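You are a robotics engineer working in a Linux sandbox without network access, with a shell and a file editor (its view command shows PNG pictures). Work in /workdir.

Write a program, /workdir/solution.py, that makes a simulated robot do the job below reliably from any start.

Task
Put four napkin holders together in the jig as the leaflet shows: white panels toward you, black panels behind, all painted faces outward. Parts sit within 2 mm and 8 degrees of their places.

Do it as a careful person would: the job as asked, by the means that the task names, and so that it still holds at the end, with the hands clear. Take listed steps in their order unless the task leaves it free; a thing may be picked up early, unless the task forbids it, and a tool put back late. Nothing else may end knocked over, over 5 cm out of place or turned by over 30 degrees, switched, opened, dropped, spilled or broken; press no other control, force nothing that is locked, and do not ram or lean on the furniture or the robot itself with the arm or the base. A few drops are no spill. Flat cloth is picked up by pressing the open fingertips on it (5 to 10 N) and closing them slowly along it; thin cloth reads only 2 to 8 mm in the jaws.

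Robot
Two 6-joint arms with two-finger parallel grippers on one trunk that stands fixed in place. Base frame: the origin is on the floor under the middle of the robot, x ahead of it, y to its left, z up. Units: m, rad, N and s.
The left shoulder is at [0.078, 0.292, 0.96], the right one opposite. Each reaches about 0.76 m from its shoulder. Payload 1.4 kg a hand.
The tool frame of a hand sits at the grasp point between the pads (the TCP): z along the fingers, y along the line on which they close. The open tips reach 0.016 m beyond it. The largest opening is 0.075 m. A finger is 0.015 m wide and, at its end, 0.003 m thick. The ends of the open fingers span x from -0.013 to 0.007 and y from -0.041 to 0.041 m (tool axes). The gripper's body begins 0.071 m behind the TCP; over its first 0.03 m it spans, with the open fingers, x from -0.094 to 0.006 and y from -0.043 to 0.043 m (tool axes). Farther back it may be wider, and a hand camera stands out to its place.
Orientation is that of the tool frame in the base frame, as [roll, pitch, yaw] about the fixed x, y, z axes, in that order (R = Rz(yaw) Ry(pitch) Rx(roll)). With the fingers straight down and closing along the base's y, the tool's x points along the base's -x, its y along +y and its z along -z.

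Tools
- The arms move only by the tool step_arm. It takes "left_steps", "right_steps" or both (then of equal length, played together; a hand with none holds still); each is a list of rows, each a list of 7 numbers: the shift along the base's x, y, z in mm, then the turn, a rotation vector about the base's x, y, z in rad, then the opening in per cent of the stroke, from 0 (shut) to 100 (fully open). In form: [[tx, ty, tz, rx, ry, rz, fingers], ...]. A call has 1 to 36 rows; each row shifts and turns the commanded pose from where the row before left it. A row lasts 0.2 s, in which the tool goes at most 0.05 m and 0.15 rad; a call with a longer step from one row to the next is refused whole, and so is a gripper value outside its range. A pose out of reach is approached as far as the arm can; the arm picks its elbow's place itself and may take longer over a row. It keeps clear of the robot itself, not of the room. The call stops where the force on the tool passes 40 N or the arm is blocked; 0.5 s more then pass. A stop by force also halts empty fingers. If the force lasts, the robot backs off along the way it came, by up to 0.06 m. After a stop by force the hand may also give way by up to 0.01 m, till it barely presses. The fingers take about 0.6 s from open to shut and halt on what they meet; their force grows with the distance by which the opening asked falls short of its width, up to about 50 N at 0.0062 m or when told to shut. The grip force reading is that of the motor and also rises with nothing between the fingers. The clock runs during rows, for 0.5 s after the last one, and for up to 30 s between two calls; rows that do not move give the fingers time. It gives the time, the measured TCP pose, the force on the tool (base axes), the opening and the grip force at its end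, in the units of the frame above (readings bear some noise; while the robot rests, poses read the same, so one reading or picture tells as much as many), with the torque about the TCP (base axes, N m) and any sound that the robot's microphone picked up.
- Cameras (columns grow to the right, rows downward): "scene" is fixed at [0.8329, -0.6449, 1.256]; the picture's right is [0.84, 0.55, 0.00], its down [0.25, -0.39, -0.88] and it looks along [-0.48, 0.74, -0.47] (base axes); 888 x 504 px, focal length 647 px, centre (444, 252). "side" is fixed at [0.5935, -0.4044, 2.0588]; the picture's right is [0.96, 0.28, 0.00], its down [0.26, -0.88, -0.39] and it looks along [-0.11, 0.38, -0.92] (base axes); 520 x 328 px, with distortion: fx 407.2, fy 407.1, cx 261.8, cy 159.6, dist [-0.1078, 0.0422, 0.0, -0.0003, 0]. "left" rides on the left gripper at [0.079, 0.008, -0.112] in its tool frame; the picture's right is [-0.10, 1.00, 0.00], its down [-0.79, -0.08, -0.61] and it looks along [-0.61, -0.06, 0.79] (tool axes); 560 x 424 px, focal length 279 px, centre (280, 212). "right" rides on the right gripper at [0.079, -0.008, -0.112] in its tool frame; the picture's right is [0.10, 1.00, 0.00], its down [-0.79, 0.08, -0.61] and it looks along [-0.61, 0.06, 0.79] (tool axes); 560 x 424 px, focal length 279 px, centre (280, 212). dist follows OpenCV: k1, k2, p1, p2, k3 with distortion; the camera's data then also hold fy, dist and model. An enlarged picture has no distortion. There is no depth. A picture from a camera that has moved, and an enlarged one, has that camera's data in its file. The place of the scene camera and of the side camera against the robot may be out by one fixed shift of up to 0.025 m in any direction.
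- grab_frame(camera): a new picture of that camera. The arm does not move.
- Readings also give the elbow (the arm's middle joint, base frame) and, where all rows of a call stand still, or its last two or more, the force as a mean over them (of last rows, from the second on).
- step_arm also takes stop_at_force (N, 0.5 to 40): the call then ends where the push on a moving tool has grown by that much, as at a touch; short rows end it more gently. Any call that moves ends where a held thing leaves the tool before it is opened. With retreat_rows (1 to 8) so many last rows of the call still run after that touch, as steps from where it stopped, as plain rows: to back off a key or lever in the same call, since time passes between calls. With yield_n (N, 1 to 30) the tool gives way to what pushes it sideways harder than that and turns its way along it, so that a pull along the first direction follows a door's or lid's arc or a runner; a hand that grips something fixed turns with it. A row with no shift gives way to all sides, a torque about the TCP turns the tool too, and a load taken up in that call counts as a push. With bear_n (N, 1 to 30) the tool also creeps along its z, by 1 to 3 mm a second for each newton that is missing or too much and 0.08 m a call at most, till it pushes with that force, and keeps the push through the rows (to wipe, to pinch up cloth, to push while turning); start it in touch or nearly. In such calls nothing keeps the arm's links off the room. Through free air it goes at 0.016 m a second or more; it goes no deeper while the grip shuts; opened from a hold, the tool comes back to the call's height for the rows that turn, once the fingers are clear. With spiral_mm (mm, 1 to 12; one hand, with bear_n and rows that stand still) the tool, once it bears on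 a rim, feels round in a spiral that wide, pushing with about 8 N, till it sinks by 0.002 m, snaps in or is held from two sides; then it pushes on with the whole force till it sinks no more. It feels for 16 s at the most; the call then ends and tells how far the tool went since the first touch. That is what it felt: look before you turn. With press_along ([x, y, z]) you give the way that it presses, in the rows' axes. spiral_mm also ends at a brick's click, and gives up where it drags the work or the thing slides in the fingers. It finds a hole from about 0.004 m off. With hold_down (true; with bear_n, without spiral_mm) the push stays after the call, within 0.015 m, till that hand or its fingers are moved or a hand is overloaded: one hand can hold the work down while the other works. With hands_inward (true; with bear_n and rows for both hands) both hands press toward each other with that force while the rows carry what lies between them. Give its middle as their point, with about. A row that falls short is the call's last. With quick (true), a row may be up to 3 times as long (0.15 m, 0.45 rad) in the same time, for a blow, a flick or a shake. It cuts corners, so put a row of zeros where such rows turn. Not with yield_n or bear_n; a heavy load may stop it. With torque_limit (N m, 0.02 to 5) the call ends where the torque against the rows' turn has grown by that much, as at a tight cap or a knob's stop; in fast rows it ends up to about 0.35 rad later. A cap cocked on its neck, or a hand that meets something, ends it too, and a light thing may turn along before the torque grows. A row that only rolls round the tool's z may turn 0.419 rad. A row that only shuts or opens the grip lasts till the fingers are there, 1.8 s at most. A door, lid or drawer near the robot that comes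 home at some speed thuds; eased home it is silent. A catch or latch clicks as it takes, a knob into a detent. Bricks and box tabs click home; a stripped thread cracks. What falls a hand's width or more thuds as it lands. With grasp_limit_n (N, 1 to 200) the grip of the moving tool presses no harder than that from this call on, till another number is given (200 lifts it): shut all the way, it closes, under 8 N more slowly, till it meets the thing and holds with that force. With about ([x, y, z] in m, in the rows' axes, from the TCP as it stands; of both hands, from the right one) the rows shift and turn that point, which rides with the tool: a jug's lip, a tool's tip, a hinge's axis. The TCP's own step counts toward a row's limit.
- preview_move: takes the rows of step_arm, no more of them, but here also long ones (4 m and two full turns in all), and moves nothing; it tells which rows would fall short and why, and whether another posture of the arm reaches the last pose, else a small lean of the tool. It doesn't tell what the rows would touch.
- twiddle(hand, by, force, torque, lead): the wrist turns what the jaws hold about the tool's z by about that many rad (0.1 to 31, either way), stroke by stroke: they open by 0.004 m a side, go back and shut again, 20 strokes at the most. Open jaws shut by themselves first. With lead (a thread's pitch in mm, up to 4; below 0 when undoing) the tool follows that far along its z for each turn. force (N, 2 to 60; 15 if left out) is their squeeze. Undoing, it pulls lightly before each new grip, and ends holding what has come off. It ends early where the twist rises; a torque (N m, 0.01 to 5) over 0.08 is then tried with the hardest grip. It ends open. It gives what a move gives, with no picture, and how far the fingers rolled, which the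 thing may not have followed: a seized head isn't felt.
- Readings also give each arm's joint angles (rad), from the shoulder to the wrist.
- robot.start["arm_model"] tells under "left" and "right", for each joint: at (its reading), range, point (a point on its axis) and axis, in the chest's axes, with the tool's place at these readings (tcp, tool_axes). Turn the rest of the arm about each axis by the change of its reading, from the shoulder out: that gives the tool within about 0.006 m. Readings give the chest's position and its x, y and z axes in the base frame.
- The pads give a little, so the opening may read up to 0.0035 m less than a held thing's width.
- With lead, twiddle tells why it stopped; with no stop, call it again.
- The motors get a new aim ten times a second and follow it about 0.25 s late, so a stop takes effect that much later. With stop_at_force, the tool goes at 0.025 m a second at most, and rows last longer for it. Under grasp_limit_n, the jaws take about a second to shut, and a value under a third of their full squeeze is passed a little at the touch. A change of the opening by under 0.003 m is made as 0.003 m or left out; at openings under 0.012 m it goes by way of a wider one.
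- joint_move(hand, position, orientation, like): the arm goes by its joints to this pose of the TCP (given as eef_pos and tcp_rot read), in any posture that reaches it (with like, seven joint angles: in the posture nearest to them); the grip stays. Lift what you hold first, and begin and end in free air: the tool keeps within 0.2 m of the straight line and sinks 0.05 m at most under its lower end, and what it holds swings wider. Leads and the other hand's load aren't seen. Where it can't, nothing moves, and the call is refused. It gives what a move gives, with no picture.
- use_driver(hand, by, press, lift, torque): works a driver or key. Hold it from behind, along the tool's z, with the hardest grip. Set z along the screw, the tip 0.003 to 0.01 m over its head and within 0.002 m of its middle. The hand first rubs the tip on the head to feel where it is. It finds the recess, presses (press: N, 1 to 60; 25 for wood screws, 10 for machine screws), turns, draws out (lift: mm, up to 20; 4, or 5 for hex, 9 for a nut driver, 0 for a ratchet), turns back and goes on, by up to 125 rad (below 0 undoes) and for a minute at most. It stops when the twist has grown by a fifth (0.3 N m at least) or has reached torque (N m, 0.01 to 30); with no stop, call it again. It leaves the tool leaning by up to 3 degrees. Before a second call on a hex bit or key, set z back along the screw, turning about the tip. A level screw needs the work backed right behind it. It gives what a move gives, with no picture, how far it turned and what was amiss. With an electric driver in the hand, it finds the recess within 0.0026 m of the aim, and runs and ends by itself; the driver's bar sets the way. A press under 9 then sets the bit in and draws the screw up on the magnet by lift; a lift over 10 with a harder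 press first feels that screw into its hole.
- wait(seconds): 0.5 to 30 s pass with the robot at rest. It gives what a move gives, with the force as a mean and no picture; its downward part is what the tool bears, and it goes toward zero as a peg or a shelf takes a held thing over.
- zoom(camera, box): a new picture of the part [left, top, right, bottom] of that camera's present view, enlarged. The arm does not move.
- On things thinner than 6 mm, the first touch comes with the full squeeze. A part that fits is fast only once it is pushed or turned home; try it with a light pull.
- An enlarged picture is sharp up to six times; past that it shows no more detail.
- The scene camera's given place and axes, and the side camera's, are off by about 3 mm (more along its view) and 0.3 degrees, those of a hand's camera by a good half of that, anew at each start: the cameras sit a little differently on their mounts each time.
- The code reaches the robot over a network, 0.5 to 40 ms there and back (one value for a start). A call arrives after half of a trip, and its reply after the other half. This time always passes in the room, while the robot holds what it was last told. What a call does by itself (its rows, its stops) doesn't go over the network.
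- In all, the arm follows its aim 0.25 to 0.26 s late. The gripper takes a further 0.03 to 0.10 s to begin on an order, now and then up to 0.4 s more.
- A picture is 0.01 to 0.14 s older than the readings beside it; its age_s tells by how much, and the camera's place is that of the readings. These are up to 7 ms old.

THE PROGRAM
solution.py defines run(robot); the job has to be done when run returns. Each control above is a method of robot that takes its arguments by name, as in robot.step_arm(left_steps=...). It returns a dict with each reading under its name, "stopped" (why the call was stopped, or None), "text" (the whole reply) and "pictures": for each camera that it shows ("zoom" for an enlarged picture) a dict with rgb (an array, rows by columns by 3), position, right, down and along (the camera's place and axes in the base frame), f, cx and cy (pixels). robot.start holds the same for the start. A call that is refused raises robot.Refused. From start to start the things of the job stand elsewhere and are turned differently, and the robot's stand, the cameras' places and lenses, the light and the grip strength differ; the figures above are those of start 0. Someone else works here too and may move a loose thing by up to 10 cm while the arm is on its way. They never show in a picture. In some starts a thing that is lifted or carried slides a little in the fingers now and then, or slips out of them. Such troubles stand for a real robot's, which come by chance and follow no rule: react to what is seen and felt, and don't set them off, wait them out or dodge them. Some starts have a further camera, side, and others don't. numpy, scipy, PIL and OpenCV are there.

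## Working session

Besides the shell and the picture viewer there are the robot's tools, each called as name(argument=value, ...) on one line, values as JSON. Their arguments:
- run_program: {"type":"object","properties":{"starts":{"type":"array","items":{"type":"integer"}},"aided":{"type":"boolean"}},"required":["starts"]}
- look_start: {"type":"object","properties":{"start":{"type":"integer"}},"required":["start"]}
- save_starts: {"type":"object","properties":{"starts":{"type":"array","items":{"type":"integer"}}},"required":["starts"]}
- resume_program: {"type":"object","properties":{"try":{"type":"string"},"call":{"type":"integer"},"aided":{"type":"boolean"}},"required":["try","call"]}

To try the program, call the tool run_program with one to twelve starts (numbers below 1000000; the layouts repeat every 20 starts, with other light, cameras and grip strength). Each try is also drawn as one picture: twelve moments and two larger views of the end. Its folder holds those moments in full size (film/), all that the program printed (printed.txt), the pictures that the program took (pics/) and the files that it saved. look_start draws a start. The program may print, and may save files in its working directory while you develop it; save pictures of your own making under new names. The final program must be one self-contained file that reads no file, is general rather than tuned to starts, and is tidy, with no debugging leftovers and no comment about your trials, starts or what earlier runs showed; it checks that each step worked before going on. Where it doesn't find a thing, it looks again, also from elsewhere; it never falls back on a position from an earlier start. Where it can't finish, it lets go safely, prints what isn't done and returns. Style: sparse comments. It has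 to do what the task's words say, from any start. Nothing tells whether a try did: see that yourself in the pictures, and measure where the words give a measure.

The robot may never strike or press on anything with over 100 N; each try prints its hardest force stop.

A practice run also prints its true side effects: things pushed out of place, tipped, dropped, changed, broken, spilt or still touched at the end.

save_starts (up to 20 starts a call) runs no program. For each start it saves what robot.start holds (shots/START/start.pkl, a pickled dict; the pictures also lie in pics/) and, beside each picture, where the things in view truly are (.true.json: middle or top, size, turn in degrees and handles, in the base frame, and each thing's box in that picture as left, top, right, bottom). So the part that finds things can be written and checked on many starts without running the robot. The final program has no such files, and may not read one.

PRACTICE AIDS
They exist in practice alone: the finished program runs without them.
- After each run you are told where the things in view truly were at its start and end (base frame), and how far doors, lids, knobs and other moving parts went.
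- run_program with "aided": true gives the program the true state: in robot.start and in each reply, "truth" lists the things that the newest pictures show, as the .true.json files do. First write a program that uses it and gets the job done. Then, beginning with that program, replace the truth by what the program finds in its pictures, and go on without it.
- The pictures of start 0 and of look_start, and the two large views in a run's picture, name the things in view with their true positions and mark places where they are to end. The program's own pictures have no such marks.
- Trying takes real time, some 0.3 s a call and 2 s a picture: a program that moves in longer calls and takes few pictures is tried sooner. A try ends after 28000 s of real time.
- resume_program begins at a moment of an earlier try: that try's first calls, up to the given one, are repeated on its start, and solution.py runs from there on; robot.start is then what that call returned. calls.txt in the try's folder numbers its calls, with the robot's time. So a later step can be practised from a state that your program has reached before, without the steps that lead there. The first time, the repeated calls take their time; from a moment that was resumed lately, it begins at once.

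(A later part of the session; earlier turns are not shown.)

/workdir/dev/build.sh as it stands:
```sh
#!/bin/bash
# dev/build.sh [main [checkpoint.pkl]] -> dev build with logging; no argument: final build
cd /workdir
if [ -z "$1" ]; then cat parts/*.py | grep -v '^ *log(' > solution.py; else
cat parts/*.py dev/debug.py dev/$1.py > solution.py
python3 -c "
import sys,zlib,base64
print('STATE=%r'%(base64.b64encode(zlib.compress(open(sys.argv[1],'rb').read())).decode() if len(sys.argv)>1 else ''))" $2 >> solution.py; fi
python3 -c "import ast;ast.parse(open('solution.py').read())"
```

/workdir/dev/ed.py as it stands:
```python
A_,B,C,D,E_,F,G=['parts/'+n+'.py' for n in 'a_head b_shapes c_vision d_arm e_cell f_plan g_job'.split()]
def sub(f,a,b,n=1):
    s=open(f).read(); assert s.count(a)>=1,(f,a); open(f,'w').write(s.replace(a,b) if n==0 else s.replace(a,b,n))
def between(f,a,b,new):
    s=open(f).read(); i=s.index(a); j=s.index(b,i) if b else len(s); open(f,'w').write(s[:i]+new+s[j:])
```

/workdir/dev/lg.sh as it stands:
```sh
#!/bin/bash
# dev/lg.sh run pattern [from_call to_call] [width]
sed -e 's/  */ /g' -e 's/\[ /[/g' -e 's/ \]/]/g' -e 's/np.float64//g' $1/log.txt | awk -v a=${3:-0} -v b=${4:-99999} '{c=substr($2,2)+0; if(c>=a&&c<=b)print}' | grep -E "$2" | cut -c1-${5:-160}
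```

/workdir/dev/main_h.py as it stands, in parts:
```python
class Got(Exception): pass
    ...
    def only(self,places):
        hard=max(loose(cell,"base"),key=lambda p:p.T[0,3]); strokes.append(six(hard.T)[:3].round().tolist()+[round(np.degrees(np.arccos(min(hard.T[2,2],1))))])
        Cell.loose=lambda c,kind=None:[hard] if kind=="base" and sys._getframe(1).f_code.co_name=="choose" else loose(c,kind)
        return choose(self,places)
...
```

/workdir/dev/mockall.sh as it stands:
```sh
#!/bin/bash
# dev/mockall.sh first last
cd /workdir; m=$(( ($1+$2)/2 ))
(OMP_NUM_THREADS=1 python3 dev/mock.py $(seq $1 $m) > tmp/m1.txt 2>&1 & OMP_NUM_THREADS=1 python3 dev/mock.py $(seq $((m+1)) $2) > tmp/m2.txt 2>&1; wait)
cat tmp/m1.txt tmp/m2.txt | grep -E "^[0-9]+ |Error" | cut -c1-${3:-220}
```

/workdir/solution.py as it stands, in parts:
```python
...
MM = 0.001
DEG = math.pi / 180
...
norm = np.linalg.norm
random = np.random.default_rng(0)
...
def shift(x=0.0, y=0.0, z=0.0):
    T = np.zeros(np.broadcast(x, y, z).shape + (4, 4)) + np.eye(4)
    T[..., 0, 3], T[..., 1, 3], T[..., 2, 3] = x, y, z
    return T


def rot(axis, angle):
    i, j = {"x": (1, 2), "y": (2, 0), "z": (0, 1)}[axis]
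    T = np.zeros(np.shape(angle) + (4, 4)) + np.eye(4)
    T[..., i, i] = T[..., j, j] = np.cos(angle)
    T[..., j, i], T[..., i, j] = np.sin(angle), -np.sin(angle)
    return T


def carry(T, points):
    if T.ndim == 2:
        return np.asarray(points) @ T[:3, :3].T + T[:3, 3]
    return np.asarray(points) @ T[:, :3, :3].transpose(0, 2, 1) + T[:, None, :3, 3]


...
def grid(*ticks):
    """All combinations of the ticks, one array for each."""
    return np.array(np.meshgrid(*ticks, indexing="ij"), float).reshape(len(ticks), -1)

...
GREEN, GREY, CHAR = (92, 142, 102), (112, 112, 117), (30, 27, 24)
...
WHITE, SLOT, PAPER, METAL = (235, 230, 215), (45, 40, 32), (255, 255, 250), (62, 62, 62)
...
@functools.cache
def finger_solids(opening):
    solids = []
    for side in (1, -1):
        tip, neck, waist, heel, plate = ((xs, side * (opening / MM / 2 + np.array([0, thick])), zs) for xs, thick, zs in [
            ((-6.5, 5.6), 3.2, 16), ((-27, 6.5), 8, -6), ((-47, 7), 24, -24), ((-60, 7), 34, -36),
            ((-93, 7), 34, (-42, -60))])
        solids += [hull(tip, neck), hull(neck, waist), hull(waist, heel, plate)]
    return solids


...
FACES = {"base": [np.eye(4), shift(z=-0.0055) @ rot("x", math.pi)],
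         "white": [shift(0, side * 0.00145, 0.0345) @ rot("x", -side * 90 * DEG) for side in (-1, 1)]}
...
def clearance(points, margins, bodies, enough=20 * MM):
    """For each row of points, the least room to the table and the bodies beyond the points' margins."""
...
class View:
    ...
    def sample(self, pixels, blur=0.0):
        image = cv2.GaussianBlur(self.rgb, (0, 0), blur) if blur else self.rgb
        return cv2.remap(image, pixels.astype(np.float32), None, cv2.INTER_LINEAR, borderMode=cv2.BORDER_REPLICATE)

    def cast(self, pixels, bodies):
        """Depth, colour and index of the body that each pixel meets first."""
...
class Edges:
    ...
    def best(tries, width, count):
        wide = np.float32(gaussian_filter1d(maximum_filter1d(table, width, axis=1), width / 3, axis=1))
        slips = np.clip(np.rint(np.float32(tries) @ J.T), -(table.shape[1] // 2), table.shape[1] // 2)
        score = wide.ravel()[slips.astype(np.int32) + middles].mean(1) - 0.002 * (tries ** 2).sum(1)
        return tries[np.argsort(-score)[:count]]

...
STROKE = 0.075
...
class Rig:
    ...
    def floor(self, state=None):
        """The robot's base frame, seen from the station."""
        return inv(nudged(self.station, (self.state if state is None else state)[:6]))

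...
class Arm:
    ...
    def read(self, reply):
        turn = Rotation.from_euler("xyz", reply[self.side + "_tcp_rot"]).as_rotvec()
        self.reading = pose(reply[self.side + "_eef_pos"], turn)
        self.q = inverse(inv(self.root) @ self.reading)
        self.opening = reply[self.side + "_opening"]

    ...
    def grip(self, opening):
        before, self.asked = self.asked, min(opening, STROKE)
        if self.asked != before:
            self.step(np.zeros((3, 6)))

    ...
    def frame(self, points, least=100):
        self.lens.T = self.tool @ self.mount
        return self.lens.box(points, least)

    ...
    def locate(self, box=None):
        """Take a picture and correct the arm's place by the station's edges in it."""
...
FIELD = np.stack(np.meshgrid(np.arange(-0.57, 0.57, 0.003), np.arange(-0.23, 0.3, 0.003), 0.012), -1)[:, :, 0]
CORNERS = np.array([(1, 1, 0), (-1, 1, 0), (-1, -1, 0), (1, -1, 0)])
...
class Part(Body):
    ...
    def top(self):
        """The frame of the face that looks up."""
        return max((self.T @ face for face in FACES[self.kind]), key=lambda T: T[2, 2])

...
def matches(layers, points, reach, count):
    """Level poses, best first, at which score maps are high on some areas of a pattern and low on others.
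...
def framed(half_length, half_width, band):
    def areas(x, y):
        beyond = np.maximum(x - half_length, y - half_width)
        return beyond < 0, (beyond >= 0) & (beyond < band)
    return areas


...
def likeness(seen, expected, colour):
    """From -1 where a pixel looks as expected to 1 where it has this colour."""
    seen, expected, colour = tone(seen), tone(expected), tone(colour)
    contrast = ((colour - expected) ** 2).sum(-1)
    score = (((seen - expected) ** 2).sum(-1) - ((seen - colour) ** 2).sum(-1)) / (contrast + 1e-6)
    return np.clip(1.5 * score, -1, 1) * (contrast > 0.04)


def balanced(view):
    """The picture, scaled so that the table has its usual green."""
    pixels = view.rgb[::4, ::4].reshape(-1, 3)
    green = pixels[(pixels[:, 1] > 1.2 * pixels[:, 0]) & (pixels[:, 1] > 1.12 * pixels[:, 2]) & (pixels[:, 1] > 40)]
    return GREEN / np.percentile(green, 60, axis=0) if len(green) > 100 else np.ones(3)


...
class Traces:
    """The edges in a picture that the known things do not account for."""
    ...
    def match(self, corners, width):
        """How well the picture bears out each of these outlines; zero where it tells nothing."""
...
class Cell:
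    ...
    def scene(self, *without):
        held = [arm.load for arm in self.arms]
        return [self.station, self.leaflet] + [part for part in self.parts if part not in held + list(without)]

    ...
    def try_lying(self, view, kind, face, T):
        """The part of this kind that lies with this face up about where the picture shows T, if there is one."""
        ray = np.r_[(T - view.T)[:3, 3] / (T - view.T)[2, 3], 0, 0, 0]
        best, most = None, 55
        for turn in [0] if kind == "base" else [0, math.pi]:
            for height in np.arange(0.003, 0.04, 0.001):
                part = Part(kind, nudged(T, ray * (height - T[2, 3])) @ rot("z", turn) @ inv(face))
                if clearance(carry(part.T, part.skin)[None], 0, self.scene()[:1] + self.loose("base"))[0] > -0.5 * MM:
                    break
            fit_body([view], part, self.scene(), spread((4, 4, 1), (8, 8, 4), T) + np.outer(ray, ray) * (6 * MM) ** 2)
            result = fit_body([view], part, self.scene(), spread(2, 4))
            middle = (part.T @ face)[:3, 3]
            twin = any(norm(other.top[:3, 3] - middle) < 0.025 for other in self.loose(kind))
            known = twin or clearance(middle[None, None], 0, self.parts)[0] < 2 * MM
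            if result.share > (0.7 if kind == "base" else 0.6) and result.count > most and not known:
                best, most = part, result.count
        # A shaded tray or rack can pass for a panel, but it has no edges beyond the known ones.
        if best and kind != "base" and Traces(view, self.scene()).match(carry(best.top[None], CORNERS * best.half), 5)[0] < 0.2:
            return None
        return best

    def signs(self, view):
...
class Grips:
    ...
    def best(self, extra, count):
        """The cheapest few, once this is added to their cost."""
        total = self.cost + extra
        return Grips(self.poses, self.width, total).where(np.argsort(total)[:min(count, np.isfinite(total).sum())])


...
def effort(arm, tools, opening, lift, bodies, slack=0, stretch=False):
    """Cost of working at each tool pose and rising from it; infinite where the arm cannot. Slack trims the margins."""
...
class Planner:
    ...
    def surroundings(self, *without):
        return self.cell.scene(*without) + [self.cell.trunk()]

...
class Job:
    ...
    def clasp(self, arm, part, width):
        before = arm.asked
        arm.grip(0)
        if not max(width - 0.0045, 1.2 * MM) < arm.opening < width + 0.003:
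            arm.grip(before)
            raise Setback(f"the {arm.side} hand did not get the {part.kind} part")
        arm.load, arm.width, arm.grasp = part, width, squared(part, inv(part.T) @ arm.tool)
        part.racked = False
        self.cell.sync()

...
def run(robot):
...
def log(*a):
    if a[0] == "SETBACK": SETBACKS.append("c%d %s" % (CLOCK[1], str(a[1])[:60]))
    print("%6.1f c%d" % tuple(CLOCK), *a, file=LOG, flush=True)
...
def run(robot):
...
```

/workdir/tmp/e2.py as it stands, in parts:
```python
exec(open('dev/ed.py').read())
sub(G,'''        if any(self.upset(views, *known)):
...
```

```bash
cd /workdir && cmp solution.py runs/052_start271/solution.py && echo "solution.py = dev build of run 052"; P="CHOOSE|GRIP|HOLD|INSERT|HAND_OVER|LAY_DOWN|STROKE|FINAL|SETBACK|STOP"; echo 271; dev/lg.sh runs/052_start271 "$P" 95 125 170; dev/lg.sh runs/052_start271 "STOP" 0 9999 170; for a in "260 150 185" "263 105 135" "265 45 75" "266 165 215"; do set -- $a; echo $1; dev/lg.sh runs/052_start$1 "$P" $2 $3 125; done
```

```text
solution.py = dev build of run 052
271
 191.4 c97 FINAL err [-0.4 0.27 -0.05 0.13 -0.22 -0.23]
 191.4 c97 CHOOSE base [397.19 40.23 16.22 -11.75 -13.08 82.95] [(-30.9), (40.4)] ('right', array([-53.55, -0.15, 7.43, 13.75, 133.27, 6.6]), array([29.14]))
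 222.0 c115 GRIP err [0.49 -0.28 0.69 0.06 -0.13 0.11]
 229.8 c117 SETBACK the right hand did not get the base part
 231.5 c118 STOP stopped in row 6 (right hand): the force on the tool passed its limit at 40 N (the readings are from after the stop); the commanded pose is now the me
 240.3 c122 CHOOSE base [389.54 52.84 15.17 -12.46 -11.28 84.44] [(50.1), (40.3)] None
 240.3 c122 STROKE right draw [363.69 20.75 26.84 56.62 146.36 69.52] [-24. -41.57 0.] to [369.54 18.19 8.5 -0. 0. 84.97]
 231.5 c118 STOP stopped in row 6 (right hand): the force on the tool passed its limit at 40 N (the readings are from after the stop); the commanded pose is now the me
260
 226.6 c152 HOLD right [-2.63 -0.02 11.83 0.13 166.87 -0.05] [inf]
 226.6 c152 LAY_DOWN right 
 238.9 c160 CHOOSE base [59.73 -159.92 5.5 0. -0. -0.33] [(-59.4)] ('left', array([-7.01, 0. , 12.44, 0. , 154. , 0.]), array
 260.8 c169 SETBACK a base part is no longer where it was
 276.9 c173 CHOOSE base [156.48 -176.47 5.52 0. 0. -0.26] [(-59.2)] ('left', array([-4.6 , 0. , 12.18, 0. , 147.5 , 0.]), arr
263
 204.9 c111 GRIP err [-0.19 0.29 0.55 -0.09 -0.2 0.17]
 209.0 c115 HOLD right [0.33 0. 10.43 -179.87 -0.28 0.34] [inf 0.35]
 209.0 c115 INSERT right base
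 221.1 c120 STOP stopped in row 3 (right hand): the held thing left the tool; the commanded pose is now the measured one
 221.1 c120 SETBACK a base part is no longer where it was
 225.6 c124 CHOOSE base [65.65 -48.36 23.9 -5.23 0.34 0.12] [(-58.9), (-179.2)] ('left', array([-10.07, 0. , 11.7 , 0. , 141.
265
 111.6 c54 FINAL err [-0.23 0.35 0.15 -0.05 0.03 -0.05]
 111.6 c54 CHOOSE base [-308.05 136.63 5.6 0. -0.01 163.42] [(-59.3), (9.7), (-59.5)] ('left', array([5.34, -0. , 12.49, -177
 123.2 c61 SETBACK a base part is no longer where it was
 133.6 c66 CHOOSE base [-247.21 195.75 5.43 0.01 -0.02 162.04] [(-59.2), (10.3), (-59.3)] ('left', array([7.6 , -0. , 12.31, 
266
 271.1 c165 FINAL err [0.55 -0.38 -0.06 -0.06 -0.21 0.12]
 271.1 c165 CHOOSE base [349.03 -69.52 18.44 0.81 9.93 6.87] [(-35.9)] ('right', array([23.51, -1.75, 10.12, -8.93, 127.75, 4
 296.1 c179 GRIP err [0.17 -0.79 0.05 -0.13 0.32 0.11]
 300.7 c182 STOP stopped in row 2 (right hand): the held thing left the tool; the commanded pose is now the measured one
 300.7 c182 SETBACK a base part is no longer where it was
 308.6 c186 CHOOSE base [353.08 -75.5 17.62 0.49 10.21 15.15] [(-38.7)] ('right', array([-7.41, 0. , 11.01, 0. , 134.5 , 0.])
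 326.1 c201 SETBACK the right arm is held back
 332.4 c205 CHOOSE base [353.75 -74.51 17.7 0.94 9.49 15.19] [(-37.9)] ('right', array([-7.41, 0. , 11.01, 0. , 134.5 , 0.]),
 342.4 c215 GRIP err [-1.11 0.22 0.39 0.11 0.18 0.11]
```

```bash
cd /workdir && dev/lg.sh runs/052_start271 " r [0-9]+ cmd|STOP" 108 121 175; echo; dev/lg.sh runs/052_start282 "HOLD|INSERT|HAND_OVER|SETBACK|fit black|LAND|FINAL" 365 420 150 | grep -v " 0.00 0 " | head -40
```

```text
 216.9 c108 r 4 cmd [1.2 -1.3 0.1 -0. 0. -0.1] got [0.5 -0.8 -0.3 -0.1 0. 0.] F [1. 1. -1.] open 69.7 e0.38/0.62 
 218.4 c110 r 4 cmd [1.3 -1.3 0.6 0. 0. -0.1] got [2.3 -0.1 -0.1 0.1 -0.2 0.] F [-2. -4. 2.] open 69.7 e0.37/0.61 
 219.9 c112 r 4 cmd [-0.1 -1.3 0.7 -0. 0.1 -0.1] got [-0.1 -2.4 0.3 -0.4 0.3 0.] F [-2. -1. -0.] open 69.7 e0.37/0.62 
 222.0 c114 r 7 cmd [0.3 0.5 -15.4 0.2 -0.1 -0.1] got [-0.2 0.5 -14.5 0.3 -0.2 -0.] F [-2. -1. 0.] open 69.7 e0.39/0.63 {'stop_at_force': 28}
 223.9 c116 r 3 cmd [0. 0. 0. 0. 0. 0.] got [1.6 2.3 3. 0.7 -0.3 -0.1] F [-3. -3. 1.] open 0.0 e0.38/0.62 
 229.8 c117 r 3 cmd [0. 0. 0. 0. 0. 0.] got [-13.7 0.5 -4.3 -0.5 3.2 1.3] F [-7. -3. 4.] open 63.8 e0.38/0.61 
 231.5 c118 STOP stopped in row 6 (right hand): the force on the tool passed its limit at 40 N (the readings are from after the stop); the commanded pose is now the me
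 231.5 c118 r 9 cmd [-0.2 -0.2 45. 0. -0. 0.] got [-1.8 1.3 3.5 0. -0.2 0.1] F [3. 3. -7.] open 64.1 e0.40/0.63 
 239.0 c120 r 33 cmd [-23.8 -1.8 117.9 18.8 87.4 -98.6] got [-19.7 -1.3 124.9 25.3 84.4 -98.8] F [-5. -6. -1.] open 70.0 e0.49/0.72 
 240.3 c121 r 4 cmd [-3. 0.2 -8.1 0.4 -0.1 -0.6] got [-3.1 -0.7 -9.6 -0. 0. -0.6] F [3. 2. 0.] open 70.0 e0.56/0.81 

 669.5 c365 fit black ['r365z'] 0.89 229 moved [0.58 -0.2 -0.3 0.41 0.29 0.] at [123.04 -52.16 187.68 -95.82 8.34 15.36] o267
 687.4 c373 HOLD right [25.06 0. 10.5 -68.53 -0. -166.44] [inf]
 687.4 c373 HAND_OVER right 
 726.3 c384 fit black ['l384z'] 0.37 70 moved [-0.91 -0. 0.84 -0.38 -2.65 -0.84] at [-16.4 -0.16 289.24 -90.68 9.66 128.46] o270
 726.3 c384 fit black ['l384z'] 0.32 65 moved [-1.39 0.47 -4.33 1.35 -1.83 -0.66] at [-16.88 0.31 284.07 -88.99 7.74 128.84] o271
 726.3 c384 fit black ['l384z'] 0.39 73 moved [-7.24 1.13 11.91 -7.22 -22.01 -3.64] at [-16.39 -0.08 287.91 -89.04 8.2 128.76] o272
 726.3 c384 fit black ['l384z'] 0.35 68 moved [7.64 -1.47 -11.63 8.51 17.99 1.62] at [-17.97 1.32 285.94 -89.8 9.25 128.51] o273
 726.3 c384 fit black ['l384z'] 0.05 7 moved [-2.31 1.54 -6.96 -4.41 -11.03 0.34] at [-9.82 1.36 255.2 -48.4 0.03 151.25] o274
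 726.3 c384 fit black ['l384z'] 0.09 17 moved [3.59 -4.28 -6.17 5.85 14.27 -0.62] at [-34.44 2.97 295.99 -117.6 19.23 105.45] o275
 726.3 c384 fit black ['l384z'] 0.01 2 moved [-13.2 2.74 -0.82 -1.83 -3.31 1.75] at [-24.01 5.5 248.08 -7.26 -7.24 159.7] o276
 726.3 c384 fit black ['l384z'] 0.07 10 moved [-2.85 -2.44 -1.03 2.54 5.22 -3.63] at [-53.8 10.08 300.49 -143.75 29.12 69.93] o277
 726.3 c384 fit black ['l384z'] 0.25 12 moved [18.19 -0.93 -5.56 -1.75 -1.03 -4.89] at [-0.37 6.27 232.61 24.99 -13.31 152.06] o278
 726.3 c384 fit black ['l384z'] 0.29 35 moved [-9.94 0.96 3.54 4.96 -12.74 -3.95] at [-72.41 18.83 299.26 -157.49 30.25 16.84] o279
 726.3 c384 SETBACK the black part is not to be made out in the hand
 726.3 c384 HOLD right [25.06 0. 10.5 -68.53 -0. -166.44] [inf]
 726.3 c384 HAND_OVER right 
 758.5 c394 fit black ['l394z'] 0.89 148 moved [3.4 -0.96 -1.24 -1.24 -2.91 -0.8] at [148.99 -91.75 269.98 -80.97 4.85 100.34] o282
 777.5 c403 HOLD left [0.52 0. 56.55 173.89 0. -46.51] [0.5]
 777.5 c403 INSERT left black
 813.1 c415 fit black ['l414z', 'r415z'] 0.87 244 moved [-1.65 -0.11 4.3 0.19 1.48 0.21] at [62.25 66.32 53.58 -2.57 0.93 -179.8] o289 o290
 813.1 c415 fit black ['l414z', 'r415z'] 1.00 35 moved [-0.01 -0.11 -0.24 0.45 0.12 -0.01] at [-63.09 65.2 17.43 -0.3 1.2 -179.97] o291 o292
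 815.3 c418 fit black ['l417z', 'r418z'] 0.91 265 moved [0.41 -0.04 0.03 -0.03 -0.17 0.02] at [63.99 65.28 31.42 0.12 -0.33 179.87] o297 o298
```

View /workdir/runs/052_start271/film.png

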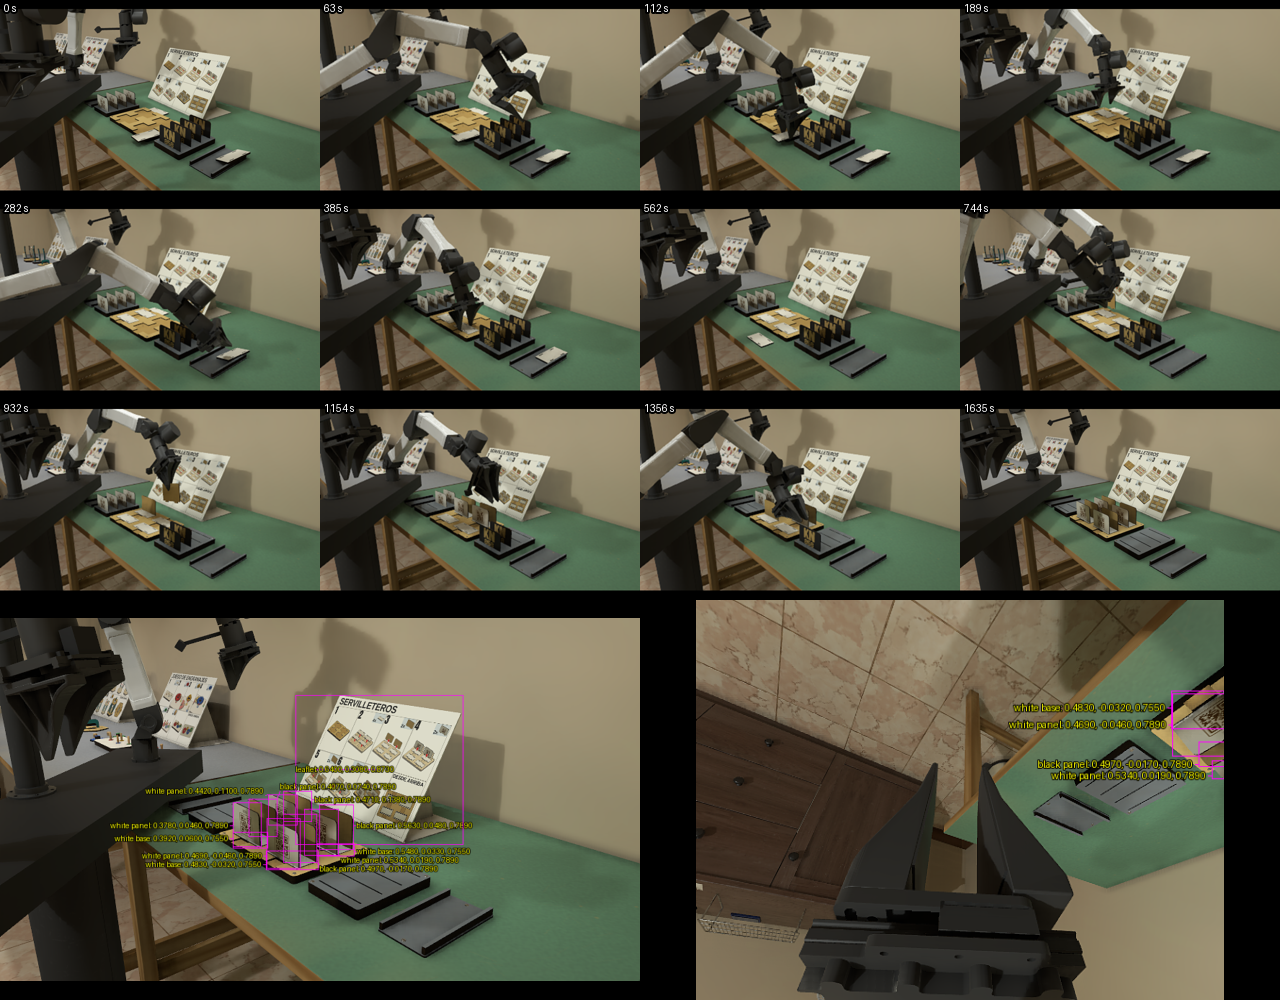

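```bash
cd /workdir && cp -r parts tmp/parts_052 && python3 - <<'EOF'
exec(open('dev/ed.py').read())
sub(G, """        before = arm.asked
        arm.grip(0)
        if not max(width - 0.0045, 1.2 * MM) < arm.opening < width + 0.003:
            arm.grip(before)
""", """        arm.grip(0)
        if not max(width - 0.0045, 1.2 * MM) < arm.opening < width + 0.003:
            arm.grip(arm.opening + 0.009)
""")
EOF
dev/build.sh && cp solution.py tmp/before_wrap.py && grep -n '.\{121,\}' parts/*.py | grep -v ' log(' | cut -d/ -f2-
```

```text
b_shapes.py:103:    slots = [prism(ring, z, z + 0.02, SLOT, SLOT, frame=frame) for z, frame in ((0, np.eye(4)), (5.1, rot("x", math.pi)))
b_shapes.py:133:        tip, neck, waist, heel, plate = ((xs, side * (opening / MM / 2 + np.array([0, thick])), zs) for xs, thick, zs in [
b_shapes.py:141:SKINS = {kind: np.vstack([skin(solid, 25 * MM) for solid in solids if not solid.marking]) for kind, solids in SHAPES.items()}
b_shapes.py:152:         hull(((-90, 90), (-90, 90), (-900, -125))), *(hull(((-5, 125), (y - 65, y + 65), (-41, 45))) for y in (-300, 300))]
b_shapes.py:164:        near = np.flatnonzero((z < high[2]) & (x > low[0]) & (x < high[0]) & (y > low[1]) & (y < high[1]) & (z > low[2]))
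d_arm.py:176:        rows = [[*map(float, row[:3] / MM), *map(float, row[3:]), 100 * (self.asked / STROKE)] for row in np.array(rows)]
d_arm.py:322:            self.place_view(view).covers += [Body(arm.load.solids, arm.load.T, arm is self) for arm in cell.arms if arm.load]
d_arm.py:340:        camera = shift(*eye.T) @ rot("z", np.arctan2(away[:, 1], away[:, 0])) @ rot("y", np.arccos(away[:, 2]) - math.pi)
e_cell.py:25:        return grid(np.linspace(-1, 1, 25), np.linspace(-1, 1, 13), -1).T * (self.half * [1, 1, 2] - [1.5 * MM, 1.5 * MM, 0])
e_cell.py:113:        self.maps = {width: np.maximum(uniform_filter(maximum_filter(fresh, (1, width, width)), (1, width // 2, width // 2)),
e_cell.py:151:            tries[:, :3, :3] = Rotation.from_rotvec(steps[..., 3:].reshape(-1, 3) * 0.6 * DEG).as_matrix() @ tries[:, :3, :3]
e_cell.py:237:        points = np.stack(np.meshgrid(np.arange(0.1, 1.0, 0.005), np.arange(-0.8, 0.8, 0.005), TABLE_HEIGHT + 0.014), -1)
e_cell.py:284:            score = likeness(view.sample(pixels) * balanced(view), GREEN, WHITE) * (view.cast(pixels, view.covers)[2] < 0)
e_cell.py:358:        if best and kind != "base" and Traces(view, self.scene()).match(carry(best.top[None], CORNERS * best.half), 5)[0] < 0.2:
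e_cell.py:386:            for T, merit in matches([(score, framed(0.05, 0.025 if kind == "base" else 0.035, 0.012))], FIELD, 0.081, 5):
e_cell.py:396:        """Seek the missing parts by their outlines, however they lie or lean, and in the haunts that they may slide into."""
e_cell.py:423:        return sorted(self.arms, key=lambda arm: norm((self.rig.floor() @ arm.root)[:2, 3] - point[:2]) + bool(arm.load))
f_plan.py:52:GRIPS = {"base": [edge_grips(top, 0.05, 0.0047, [0, 4, -4, 15, -15, 28, -28, 36, -36, 42, -42, 46, -46]) for top in FACES["base"]],
f_plan.py:137:    """Level poses of a part's top, stride by stride, as a fingertip goes this way from a spot. Pushed off its middle, it turns."""
f_plan.py:151:    """Spots on the upright sides of a part, each with the way into it and tool poses from which the shut fingertips push."""
f_plan.py:153:    heading, tilt, roll, depth = random.uniform((-math.pi, 0, -math.pi, 0), (math.pi, 1.1, math.pi, 7 * MM), (count, 4)).T
f_plan.py:295:            poses = shift(*carry(self.cell.rig.floor(), random.uniform((0.28, -0.2, 0.88), (0.52, 0.2, 1.05), (20000, 3))).T)
f_plan.py:305:            for i, k in zip(*np.unravel_index(np.argsort(cost, axis=None)[:min(150, np.isfinite(cost).sum())], cost.shape)):
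f_plan.py:325:        return clearance(carry(part.top, part.underside * [1, 1, 0.5])[None] + 6 * MM * way, 0, self.cell.scene(part))[0] > 0
f_plan.py:375:        distance = min(norm((slots - (self.cell.rig.floor() @ arm.root)[:3, 3])[:, :2], axis=1).min() for arm in self.cell.arms)
f_plan.py:387:        # A part that is propped up skids aside when pushed uphill, and fingertips on its face hold only for a short way.
f_plan.py:393:        for (tools, spot, ways, pushes, chance), arm in itertools.product(sorted(strokes, key=lambda s: -s[-1]), self.cell.arms):
g_job.py:28:        rows = [[Place(f"{row} {side}", "base", shift(x, y, 0.0175)) for side, x in (("left", -0.064), ("right", 0.064))]
g_job.py:109:        if not as_planned and np.isinf(effort(arm, part.T @ grip[None], 0, 0.03, self.plan.surroundings(part), 1.5, True)[0]):
g_job.py:265:            return [helper.locate(helper.frame(np.vstack([around, carry(part.T, part.corners)])))] if place.pocket else []
```

```bash
cd /workdir && cat > dev/wrap.py <<'EOF'
"""Break long lines at given points; layout only."""
import re
CUTS = {
 'b_shapes': [('frame=frame) ', 'for z, frame in'), ('np.array([0, thick])), zs) ', 'for xs, thick'),
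              ('if not solid.marking]) ', 'for kind, solids'), ('(-900, -125))), ', '*(hull'), ('(x < high[0]) ', '& (y > low[1])')],
 'd_arm': [('(self.asked / STROKE)] ', 'for row in'), ('arm is self) ', 'for arm in cell.arms if arm.load]'),
           ],
 'e_cell': [('(1, width, width)), ', '(1, width // 2'), ('np.arange(-0.8, 0.8, 0.005), ', 'TABLE_HEIGHT + 0.014')],
 'f_plan': [('46, -46]) ', 'for top in FACES["base"]'), ('[:, :2], axis=1).min() ', 'for arm in self.cell.arms)')],
 'g_job': [('shift(x, y, 0.0175)) ', 'for side, x in')],
}
for name, cuts in CUTS.items():
    path = f'parts/{name}.py'; lines = open(path).read().split('\n')
    for a, b in cuts:
        hits = [i for i, l in enumerate(lines) if a + b in l and len(l) > 120]; assert len(hits) == 1, (a, b, hits)
        l = lines[hits[0]]; k = l.index(a + b) + len(a); stack = []
        for i, c in enumerate(l[:k]):
            if c in '([{': stack.append(i)
            if c in ')]}': stack.pop()
        indent = stack[-1] + 1 if stack else len(l) - len(l.lstrip())
        lines[hits[0]:hits[0] + 1] = [l[:k].rstrip(), ' ' * indent + l[k:]]
    open(path, 'w').write('\n'.join(lines))
EOF
python3 dev/wrap.py && python3 - <<'EOF'
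exec(open('dev/ed.py').read())
sub(B, """        tip, neck, waist, heel, plate = ((xs, side * (opening / MM / 2 + np.array([0, thick])), zs)
                                         for xs, thick, zs in [
            ((-6.5, 5.6), 3.2, 16), ((-27, 6.5), 8, -6), ((-47, 7), 24, -24), ((-60, 7), 34, -36),
            ((-93, 7), 34, (-42, -60))])
""", """        tip, neck, waist, heel, plate = ((xs, side * (opening / MM / 2 + np.array([0, thick])), zs)
                                         for xs, thick, zs in sections)
""")
sub(B, """def finger_solids(opening):
    solids = []
""", """def finger_solids(opening):
    sections = [((-6.5, 5.6), 3.2, 16), ((-27, 6.5), 8, -6), ((-47, 7), 24, -24), ((-60, 7), 34, -36),
                ((-93, 7), 34, (-42, -60))]
    solids = []
""")
sub(D, """        camera = shift(*eye.T) @ rot("z", np.arctan2(away[:, 1], away[:, 0])) @ rot("y", np.arccos(away[:, 2]) - math.pi)
""", """        bearing, dip = np.arctan2(away[:, 1], away[:, 0]), np.arccos(away[:, 2]) - math.pi
        camera = shift(*eye.T) @ rot("z", bearing) @ rot("y", dip)
""")
sub(E_, """        return grid(np.linspace(-1, 1, 25), np.linspace(-1, 1, 13), -1).T * (self.half * [1, 1, 2] - [1.5 * MM, 1.5 * MM, 0])
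""", """        extent = self.half * [1, 1, 2] - [1.5 * MM, 1.5 * MM, 0]
        return grid(np.linspace(-1, 1, 25), np.linspace(-1, 1, 13), -1).T * extent
""")
sub(E_, """            tries[:, :3, :3] = Rotation.from_rotvec(steps[..., 3:].reshape(-1, 3) * 0.6 * DEG).as_matrix() @ tries[:, :3, :3]
""", """            turns = Rotation.from_rotvec(steps[..., 3:].reshape(-1, 3) * 0.6 * DEG).as_matrix()
            tries[:, :3, :3] = turns @ tries[:, :3, :3]
""")
sub(E_, """            score = likeness(view.sample(pixels) * balanced(view), GREEN, WHITE) * (view.cast(pixels, view.covers)[2] < 0)
""", """            uncovered = view.cast(pixels, view.covers)[2] < 0
            score = likeness(view.sample(pixels) * balanced(view), GREEN, WHITE) * uncovered
""")
sub(E_, """        # A shaded tray or rack can pass for a panel, but it has no edges beyond the known ones.
        if best and kind != "base" and Traces(view, self.scene()).match(carry(best.top[None], CORNERS * best.half), 5)[0] < 0.2:
            return None
        return best
""", """        if best is None or kind == "base":
            return best
        # A shaded tray or rack can pass for a panel, but it has no edges beyond the known ones.
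        novelty = Traces(view, self.scene()).match(carry(best.top[None], CORNERS * best.half), 5)[0]
        return None if novelty < 0.2 else best
""")
sub(E_, """            for T, merit in matches([(score, framed(0.05, 0.025 if kind == "base" else 0.035, 0.012))], FIELD, 0.081, 5):
""", """            pattern = framed(0.05, 0.025 if kind == "base" else 0.035, 0.012)
            for T, merit in matches([(score, pattern)], FIELD, 0.081, 5):
""")
sub(E_, "however they lie or lean, and in the haunts that they may slide into.", "however they lie or lean, and in the haunts they may slide into.")
sub(E_, """        return sorted(self.arms, key=lambda arm: norm((self.rig.floor() @ arm.root)[:2, 3] - point[:2]) + bool(arm.load))
""", """        floor = self.rig.floor()
        return sorted(self.arms, key=lambda arm: norm((floor @ arm.root)[:2, 3] - point[:2]) + bool(arm.load))
""")
sub(F, "Level poses of a part's top, stride by stride, as a fingertip goes this way from a spot. Pushed off its middle, it turns.",
       "Level poses of a part's top, stride by stride, as it slides and turns before a fingertip that goes this way.")
sub(F, "Spots on the upright sides of a part, each with the way into it and tool poses from which the shut fingertips push.",
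       "Spots on a part's upright sides, each with the way into it and tool poses from which shut fingertips push.")
sub(F, """    heading, tilt, roll, depth = random.uniform((-math.pi, 0, -math.pi, 0), (math.pi, 1.1, math.pi, 7 * MM), (count, 4)).T
""", """    limits = (-math.pi, 0, -math.pi, 0), (math.pi, 1.1, math.pi, 7 * MM)
    heading, tilt, roll, depth = random.uniform(*limits, (count, 4)).T
""")
sub(F, """            poses = shift(*carry(self.cell.rig.floor(), random.uniform((0.28, -0.2, 0.88), (0.52, 0.2, 1.05), (20000, 3))).T)
""", """            spots = random.uniform((0.28, -0.2, 0.88), (0.52, 0.2, 1.05), (20000, 3))
            poses = shift(*carry(self.cell.rig.floor(), spots).T)
""")
sub(F, """            for i, k in zip(*np.unravel_index(np.argsort(cost, axis=None)[:min(150, np.isfinite(cost).sum())], cost.shape)):
""", """            cheapest = np.argsort(cost, axis=None)[:min(150, np.isfinite(cost).sum())]
            for i, k in zip(*np.unravel_index(cheapest, cost.shape)):
""")
sub(F, """        return clearance(carry(part.top, part.underside * [1, 1, 0.5])[None] + 6 * MM * way, 0, self.cell.scene(part))[0] > 0
""", """        points = carry(part.top, part.underside * [1, 1, 0.5]) + 6 * MM * way
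        return clearance(points[None], 0, self.cell.scene(part))[0] > 0
""")
sub(F, "# A part that is propped up skids aside when pushed uphill, and fingertips on its face hold only for a short way.",
       "# A propped part skids aside when pushed uphill, and fingertips on its face hold only for a short way.")
sub(F, """        for (tools, spot, ways, pushes, chance), arm in itertools.product(sorted(strokes, key=lambda s: -s[-1]), self.cell.arms):
""", """        strokes.sort(key=lambda stroke: -stroke[-1])
        for (tools, spot, ways, pushes, chance), arm in itertools.product(strokes, self.cell.arms):
""")
sub(G, """        if not as_planned and np.isinf(effort(arm, part.T @ grip[None], 0, 0.03, self.plan.surroundings(part), 1.5, True)[0]):
""", """        bodies = self.plan.surroundings(part)
        if not as_planned and np.isinf(effort(arm, part.T @ grip[None], 0, 0.03, bodies, 1.5, stretch=True)[0]):
""")
sub(G, """            return [helper.locate(helper.frame(np.vstack([around, carry(part.T, part.corners)])))] if place.pocket else []
""", """            points = np.vstack([around, carry(part.T, part.corners)])
            return [helper.locate(helper.frame(points))] if place.pocket else []
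""")
EOF
dev/build.sh && awk 'length>120{print FILENAME": "FNR": "length}' solution.py; diff tmp/before_wrap.py solution.py | grep '^>' | cut -c1-125 | head -80; wc -l solution.py
```

```text
>     slots = [prism(ring, z, z + 0.02, SLOT, SLOT, frame=frame)
>              for z, frame in ((0, np.eye(4)), (5.1, rot("x", math.pi)))
>     sections = [((-6.5, 5.6), 3.2, 16), ((-27, 6.5), 8, -6), ((-47, 7), 24, -24), ((-60, 7), 34, -36),
>                 ((-93, 7), 34, (-42, -60))]
>         tip, neck, waist, heel, plate = ((xs, side * (opening / MM / 2 + np.array([0, thick])), zs)
>                                          for xs, thick, zs in sections)
> SKINS = {kind: np.vstack([skin(solid, 25 * MM) for solid in solids if not solid.marking])
>          for kind, solids in SHAPES.items()}
>          hull(((-90, 90), (-90, 90), (-900, -125))),
>          *(hull(((-5, 125), (y - 65, y + 65), (-41, 45))) for y in (-300, 300))]
>         near = np.flatnonzero((z < high[2]) & (x > low[0]) & (x < high[0])
>                               & (y > low[1]) & (y < high[1]) & (z > low[2]))
>         rows = [[*map(float, row[:3] / MM), *map(float, row[3:]), 100 * (self.asked / STROKE)]
>                 for row in np.array(rows)]
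>             self.place_view(view).covers += [Body(arm.load.solids, arm.load.T, arm is self)
>                                              for arm in cell.arms if arm.load]
>         bearing, dip = np.arctan2(away[:, 1], away[:, 0]), np.arccos(away[:, 2]) - math.pi
>         camera = shift(*eye.T) @ rot("z", bearing) @ rot("y", dip)
>         extent = self.half * [1, 1, 2] - [1.5 * MM, 1.5 * MM, 0]
>         return grid(np.linspace(-1, 1, 25), np.linspace(-1, 1, 13), -1).T * extent
>         self.maps = {width: np.maximum(uniform_filter(maximum_filter(fresh, (1, width, width)),
>                                                       (1, width // 2, width // 2)),
>             turns = Rotation.from_rotvec(steps[..., 3:].reshape(-1, 3) * 0.6 * DEG).as_matrix()
>             tries[:, :3, :3] = turns @ tries[:, :3, :3]
>         points = np.stack(np.meshgrid(np.arange(0.1, 1.0, 0.005), np.arange(-0.8, 0.8, 0.005),
>                                       TABLE_HEIGHT + 0.014), -1)
>             uncovered = view.cast(pixels, view.covers)[2] < 0
>             score = likeness(view.sample(pixels) * balanced(view), GREEN, WHITE) * uncovered
>         if best is None or kind == "base":
>             return best
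>         novelty = Traces(view, self.scene()).match(carry(best.top[None], CORNERS * best.half), 5)[0]
>         return None if novelty < 0.2 else best
>             pattern = framed(0.05, 0.025 if kind == "base" else 0.035, 0.012)
>             for T, merit in matches([(score, pattern)], FIELD, 0.081, 5):
>         """Seek the missing parts by their outlines, however they lie or lean, and in the haunts they may slide into."""
>         floor = self.rig.floor()
>         return sorted(self.arms, key=lambda arm: norm((floor @ arm.root)[:2, 3] - point[:2]) + bool(arm.load))
> GRIPS = {"base": [edge_grips(top, 0.05, 0.0047, [0, 4, -4, 15, -15, 28, -28, 36, -36, 42, -42, 46, -46])
>                   for top in FACES["base"]],
>     """Level poses of a part's top, stride by stride, as it slides and turns before a fingertip that goes this way."""
>     """Spots on a part's upright sides, each with the way into it and tool poses from which shut fingertips push."""
>     limits = (-math.pi, 0, -math.pi, 0), (math.pi, 1.1, math.pi, 7 * MM)
>     heading, tilt, roll, depth = random.uniform(*limits, (count, 4)).T
>             spots = random.uniform((0.28, -0.2, 0.88), (0.52, 0.2, 1.05), (20000, 3))
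>             poses = shift(*carry(self.cell.rig.floor(), spots).T)
>             cheapest = np.argsort(cost, axis=None)[:min(150, np.isfinite(cost).sum())]
>             for i, k in zip(*np.unravel_index(cheapest, cost.shape)):
>         points = carry(part.top, part.underside * [1, 1, 0.5]) + 6 * MM * way
>         return clearance(points[None], 0, self.cell.scene(part))[0] > 0
>         distance = min(norm((slots - (self.cell.rig.floor() @ arm.root)[:3, 3])[:, :2], axis=1).min()
>                        for arm in self.cell.arms)
>         # A propped part skids aside when pushed uphill, and fingertips on its face hold only for a short way.
>         strokes.sort(key=lambda stroke: -stroke[-1])
>         for (tools, spot, ways, pushes, chance), arm in itertools.product(strokes, self.cell.arms):
>         rows = [[Place(f"{row} {side}", "base", shift(x, y, 0.0175))
>                  for side, x in (("left", -0.064), ("right", 0.064))]
>         bodies = self.plan.surroundings(part)
>         if not as_planned and np.isinf(effort(arm, part.T @ grip[None], 0, 0.03, bodies, 1.5, stretch=True)[0]):
>             points = np.vstack([around, carry(part.T, part.corners)])
>             return [helper.locate(helper.frame(points))] if place.pocket else []
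2271 solution.py
```

```bash
cd /workdir && timeout 560 dev/mockall.sh 0 19 2>&1 | cut -c1-24 | paste -sd' ' ; dev/build.sh && grep -c "log(" solution.py; grep -niE "debug|trial|start [0-9]|earlier|pickle|open\(|truth" solution.py; python3 -c "import solution; print('imports', solution.run.__name__)"; rm -rf __pycache__
```

```text
0 ok 15s sim 923 pL iL|p 1 ok 33s sim 821 pR iR|p 2 ok 36s sim 1091 pL iL| 3 ok 23s sim 958 pR iR|p 4 ok 21s sim 1002 pL iL| 5 ok 22s sim 1025 pL iL| 6 ok 19s sim 972 pL iL|p 7 ok 64s sim 836 pR iR|p 8 ok 25s sim 1059 pL iL| 9 ok 30s sim 1011 pL iL| 10 ok 17s sim 926 pL iL| 11 ok 32s sim 1011 pR iR 12 ok 27s sim 981 pL iL| 13 ok 18s sim 1017 pL iL 14 ok 20s sim 1052 pL iL 15 ok 25s sim 953 pL iL| 16 ok 17s sim 914 pL iL| 17 ok 22s sim 1028 pL iL 18 ok 14s sim 693 pR iR| 19 ok 30s sim 1073 pL iL
2
imports run
```

```bash
cd /workdir && grep -n "log(" solution.py | cut -c1-110; md5sum solution.py; cp solution.py tmp/final_1.py
```

```text
949:    r, g, b = np.moveaxis(np.log(np.asarray(rgb) + 10.0), -1, 0)
971:    shade, strength = np.log(image + 15), []
29a7a1e60816a25e740db31aaff2a799  solution.py
```

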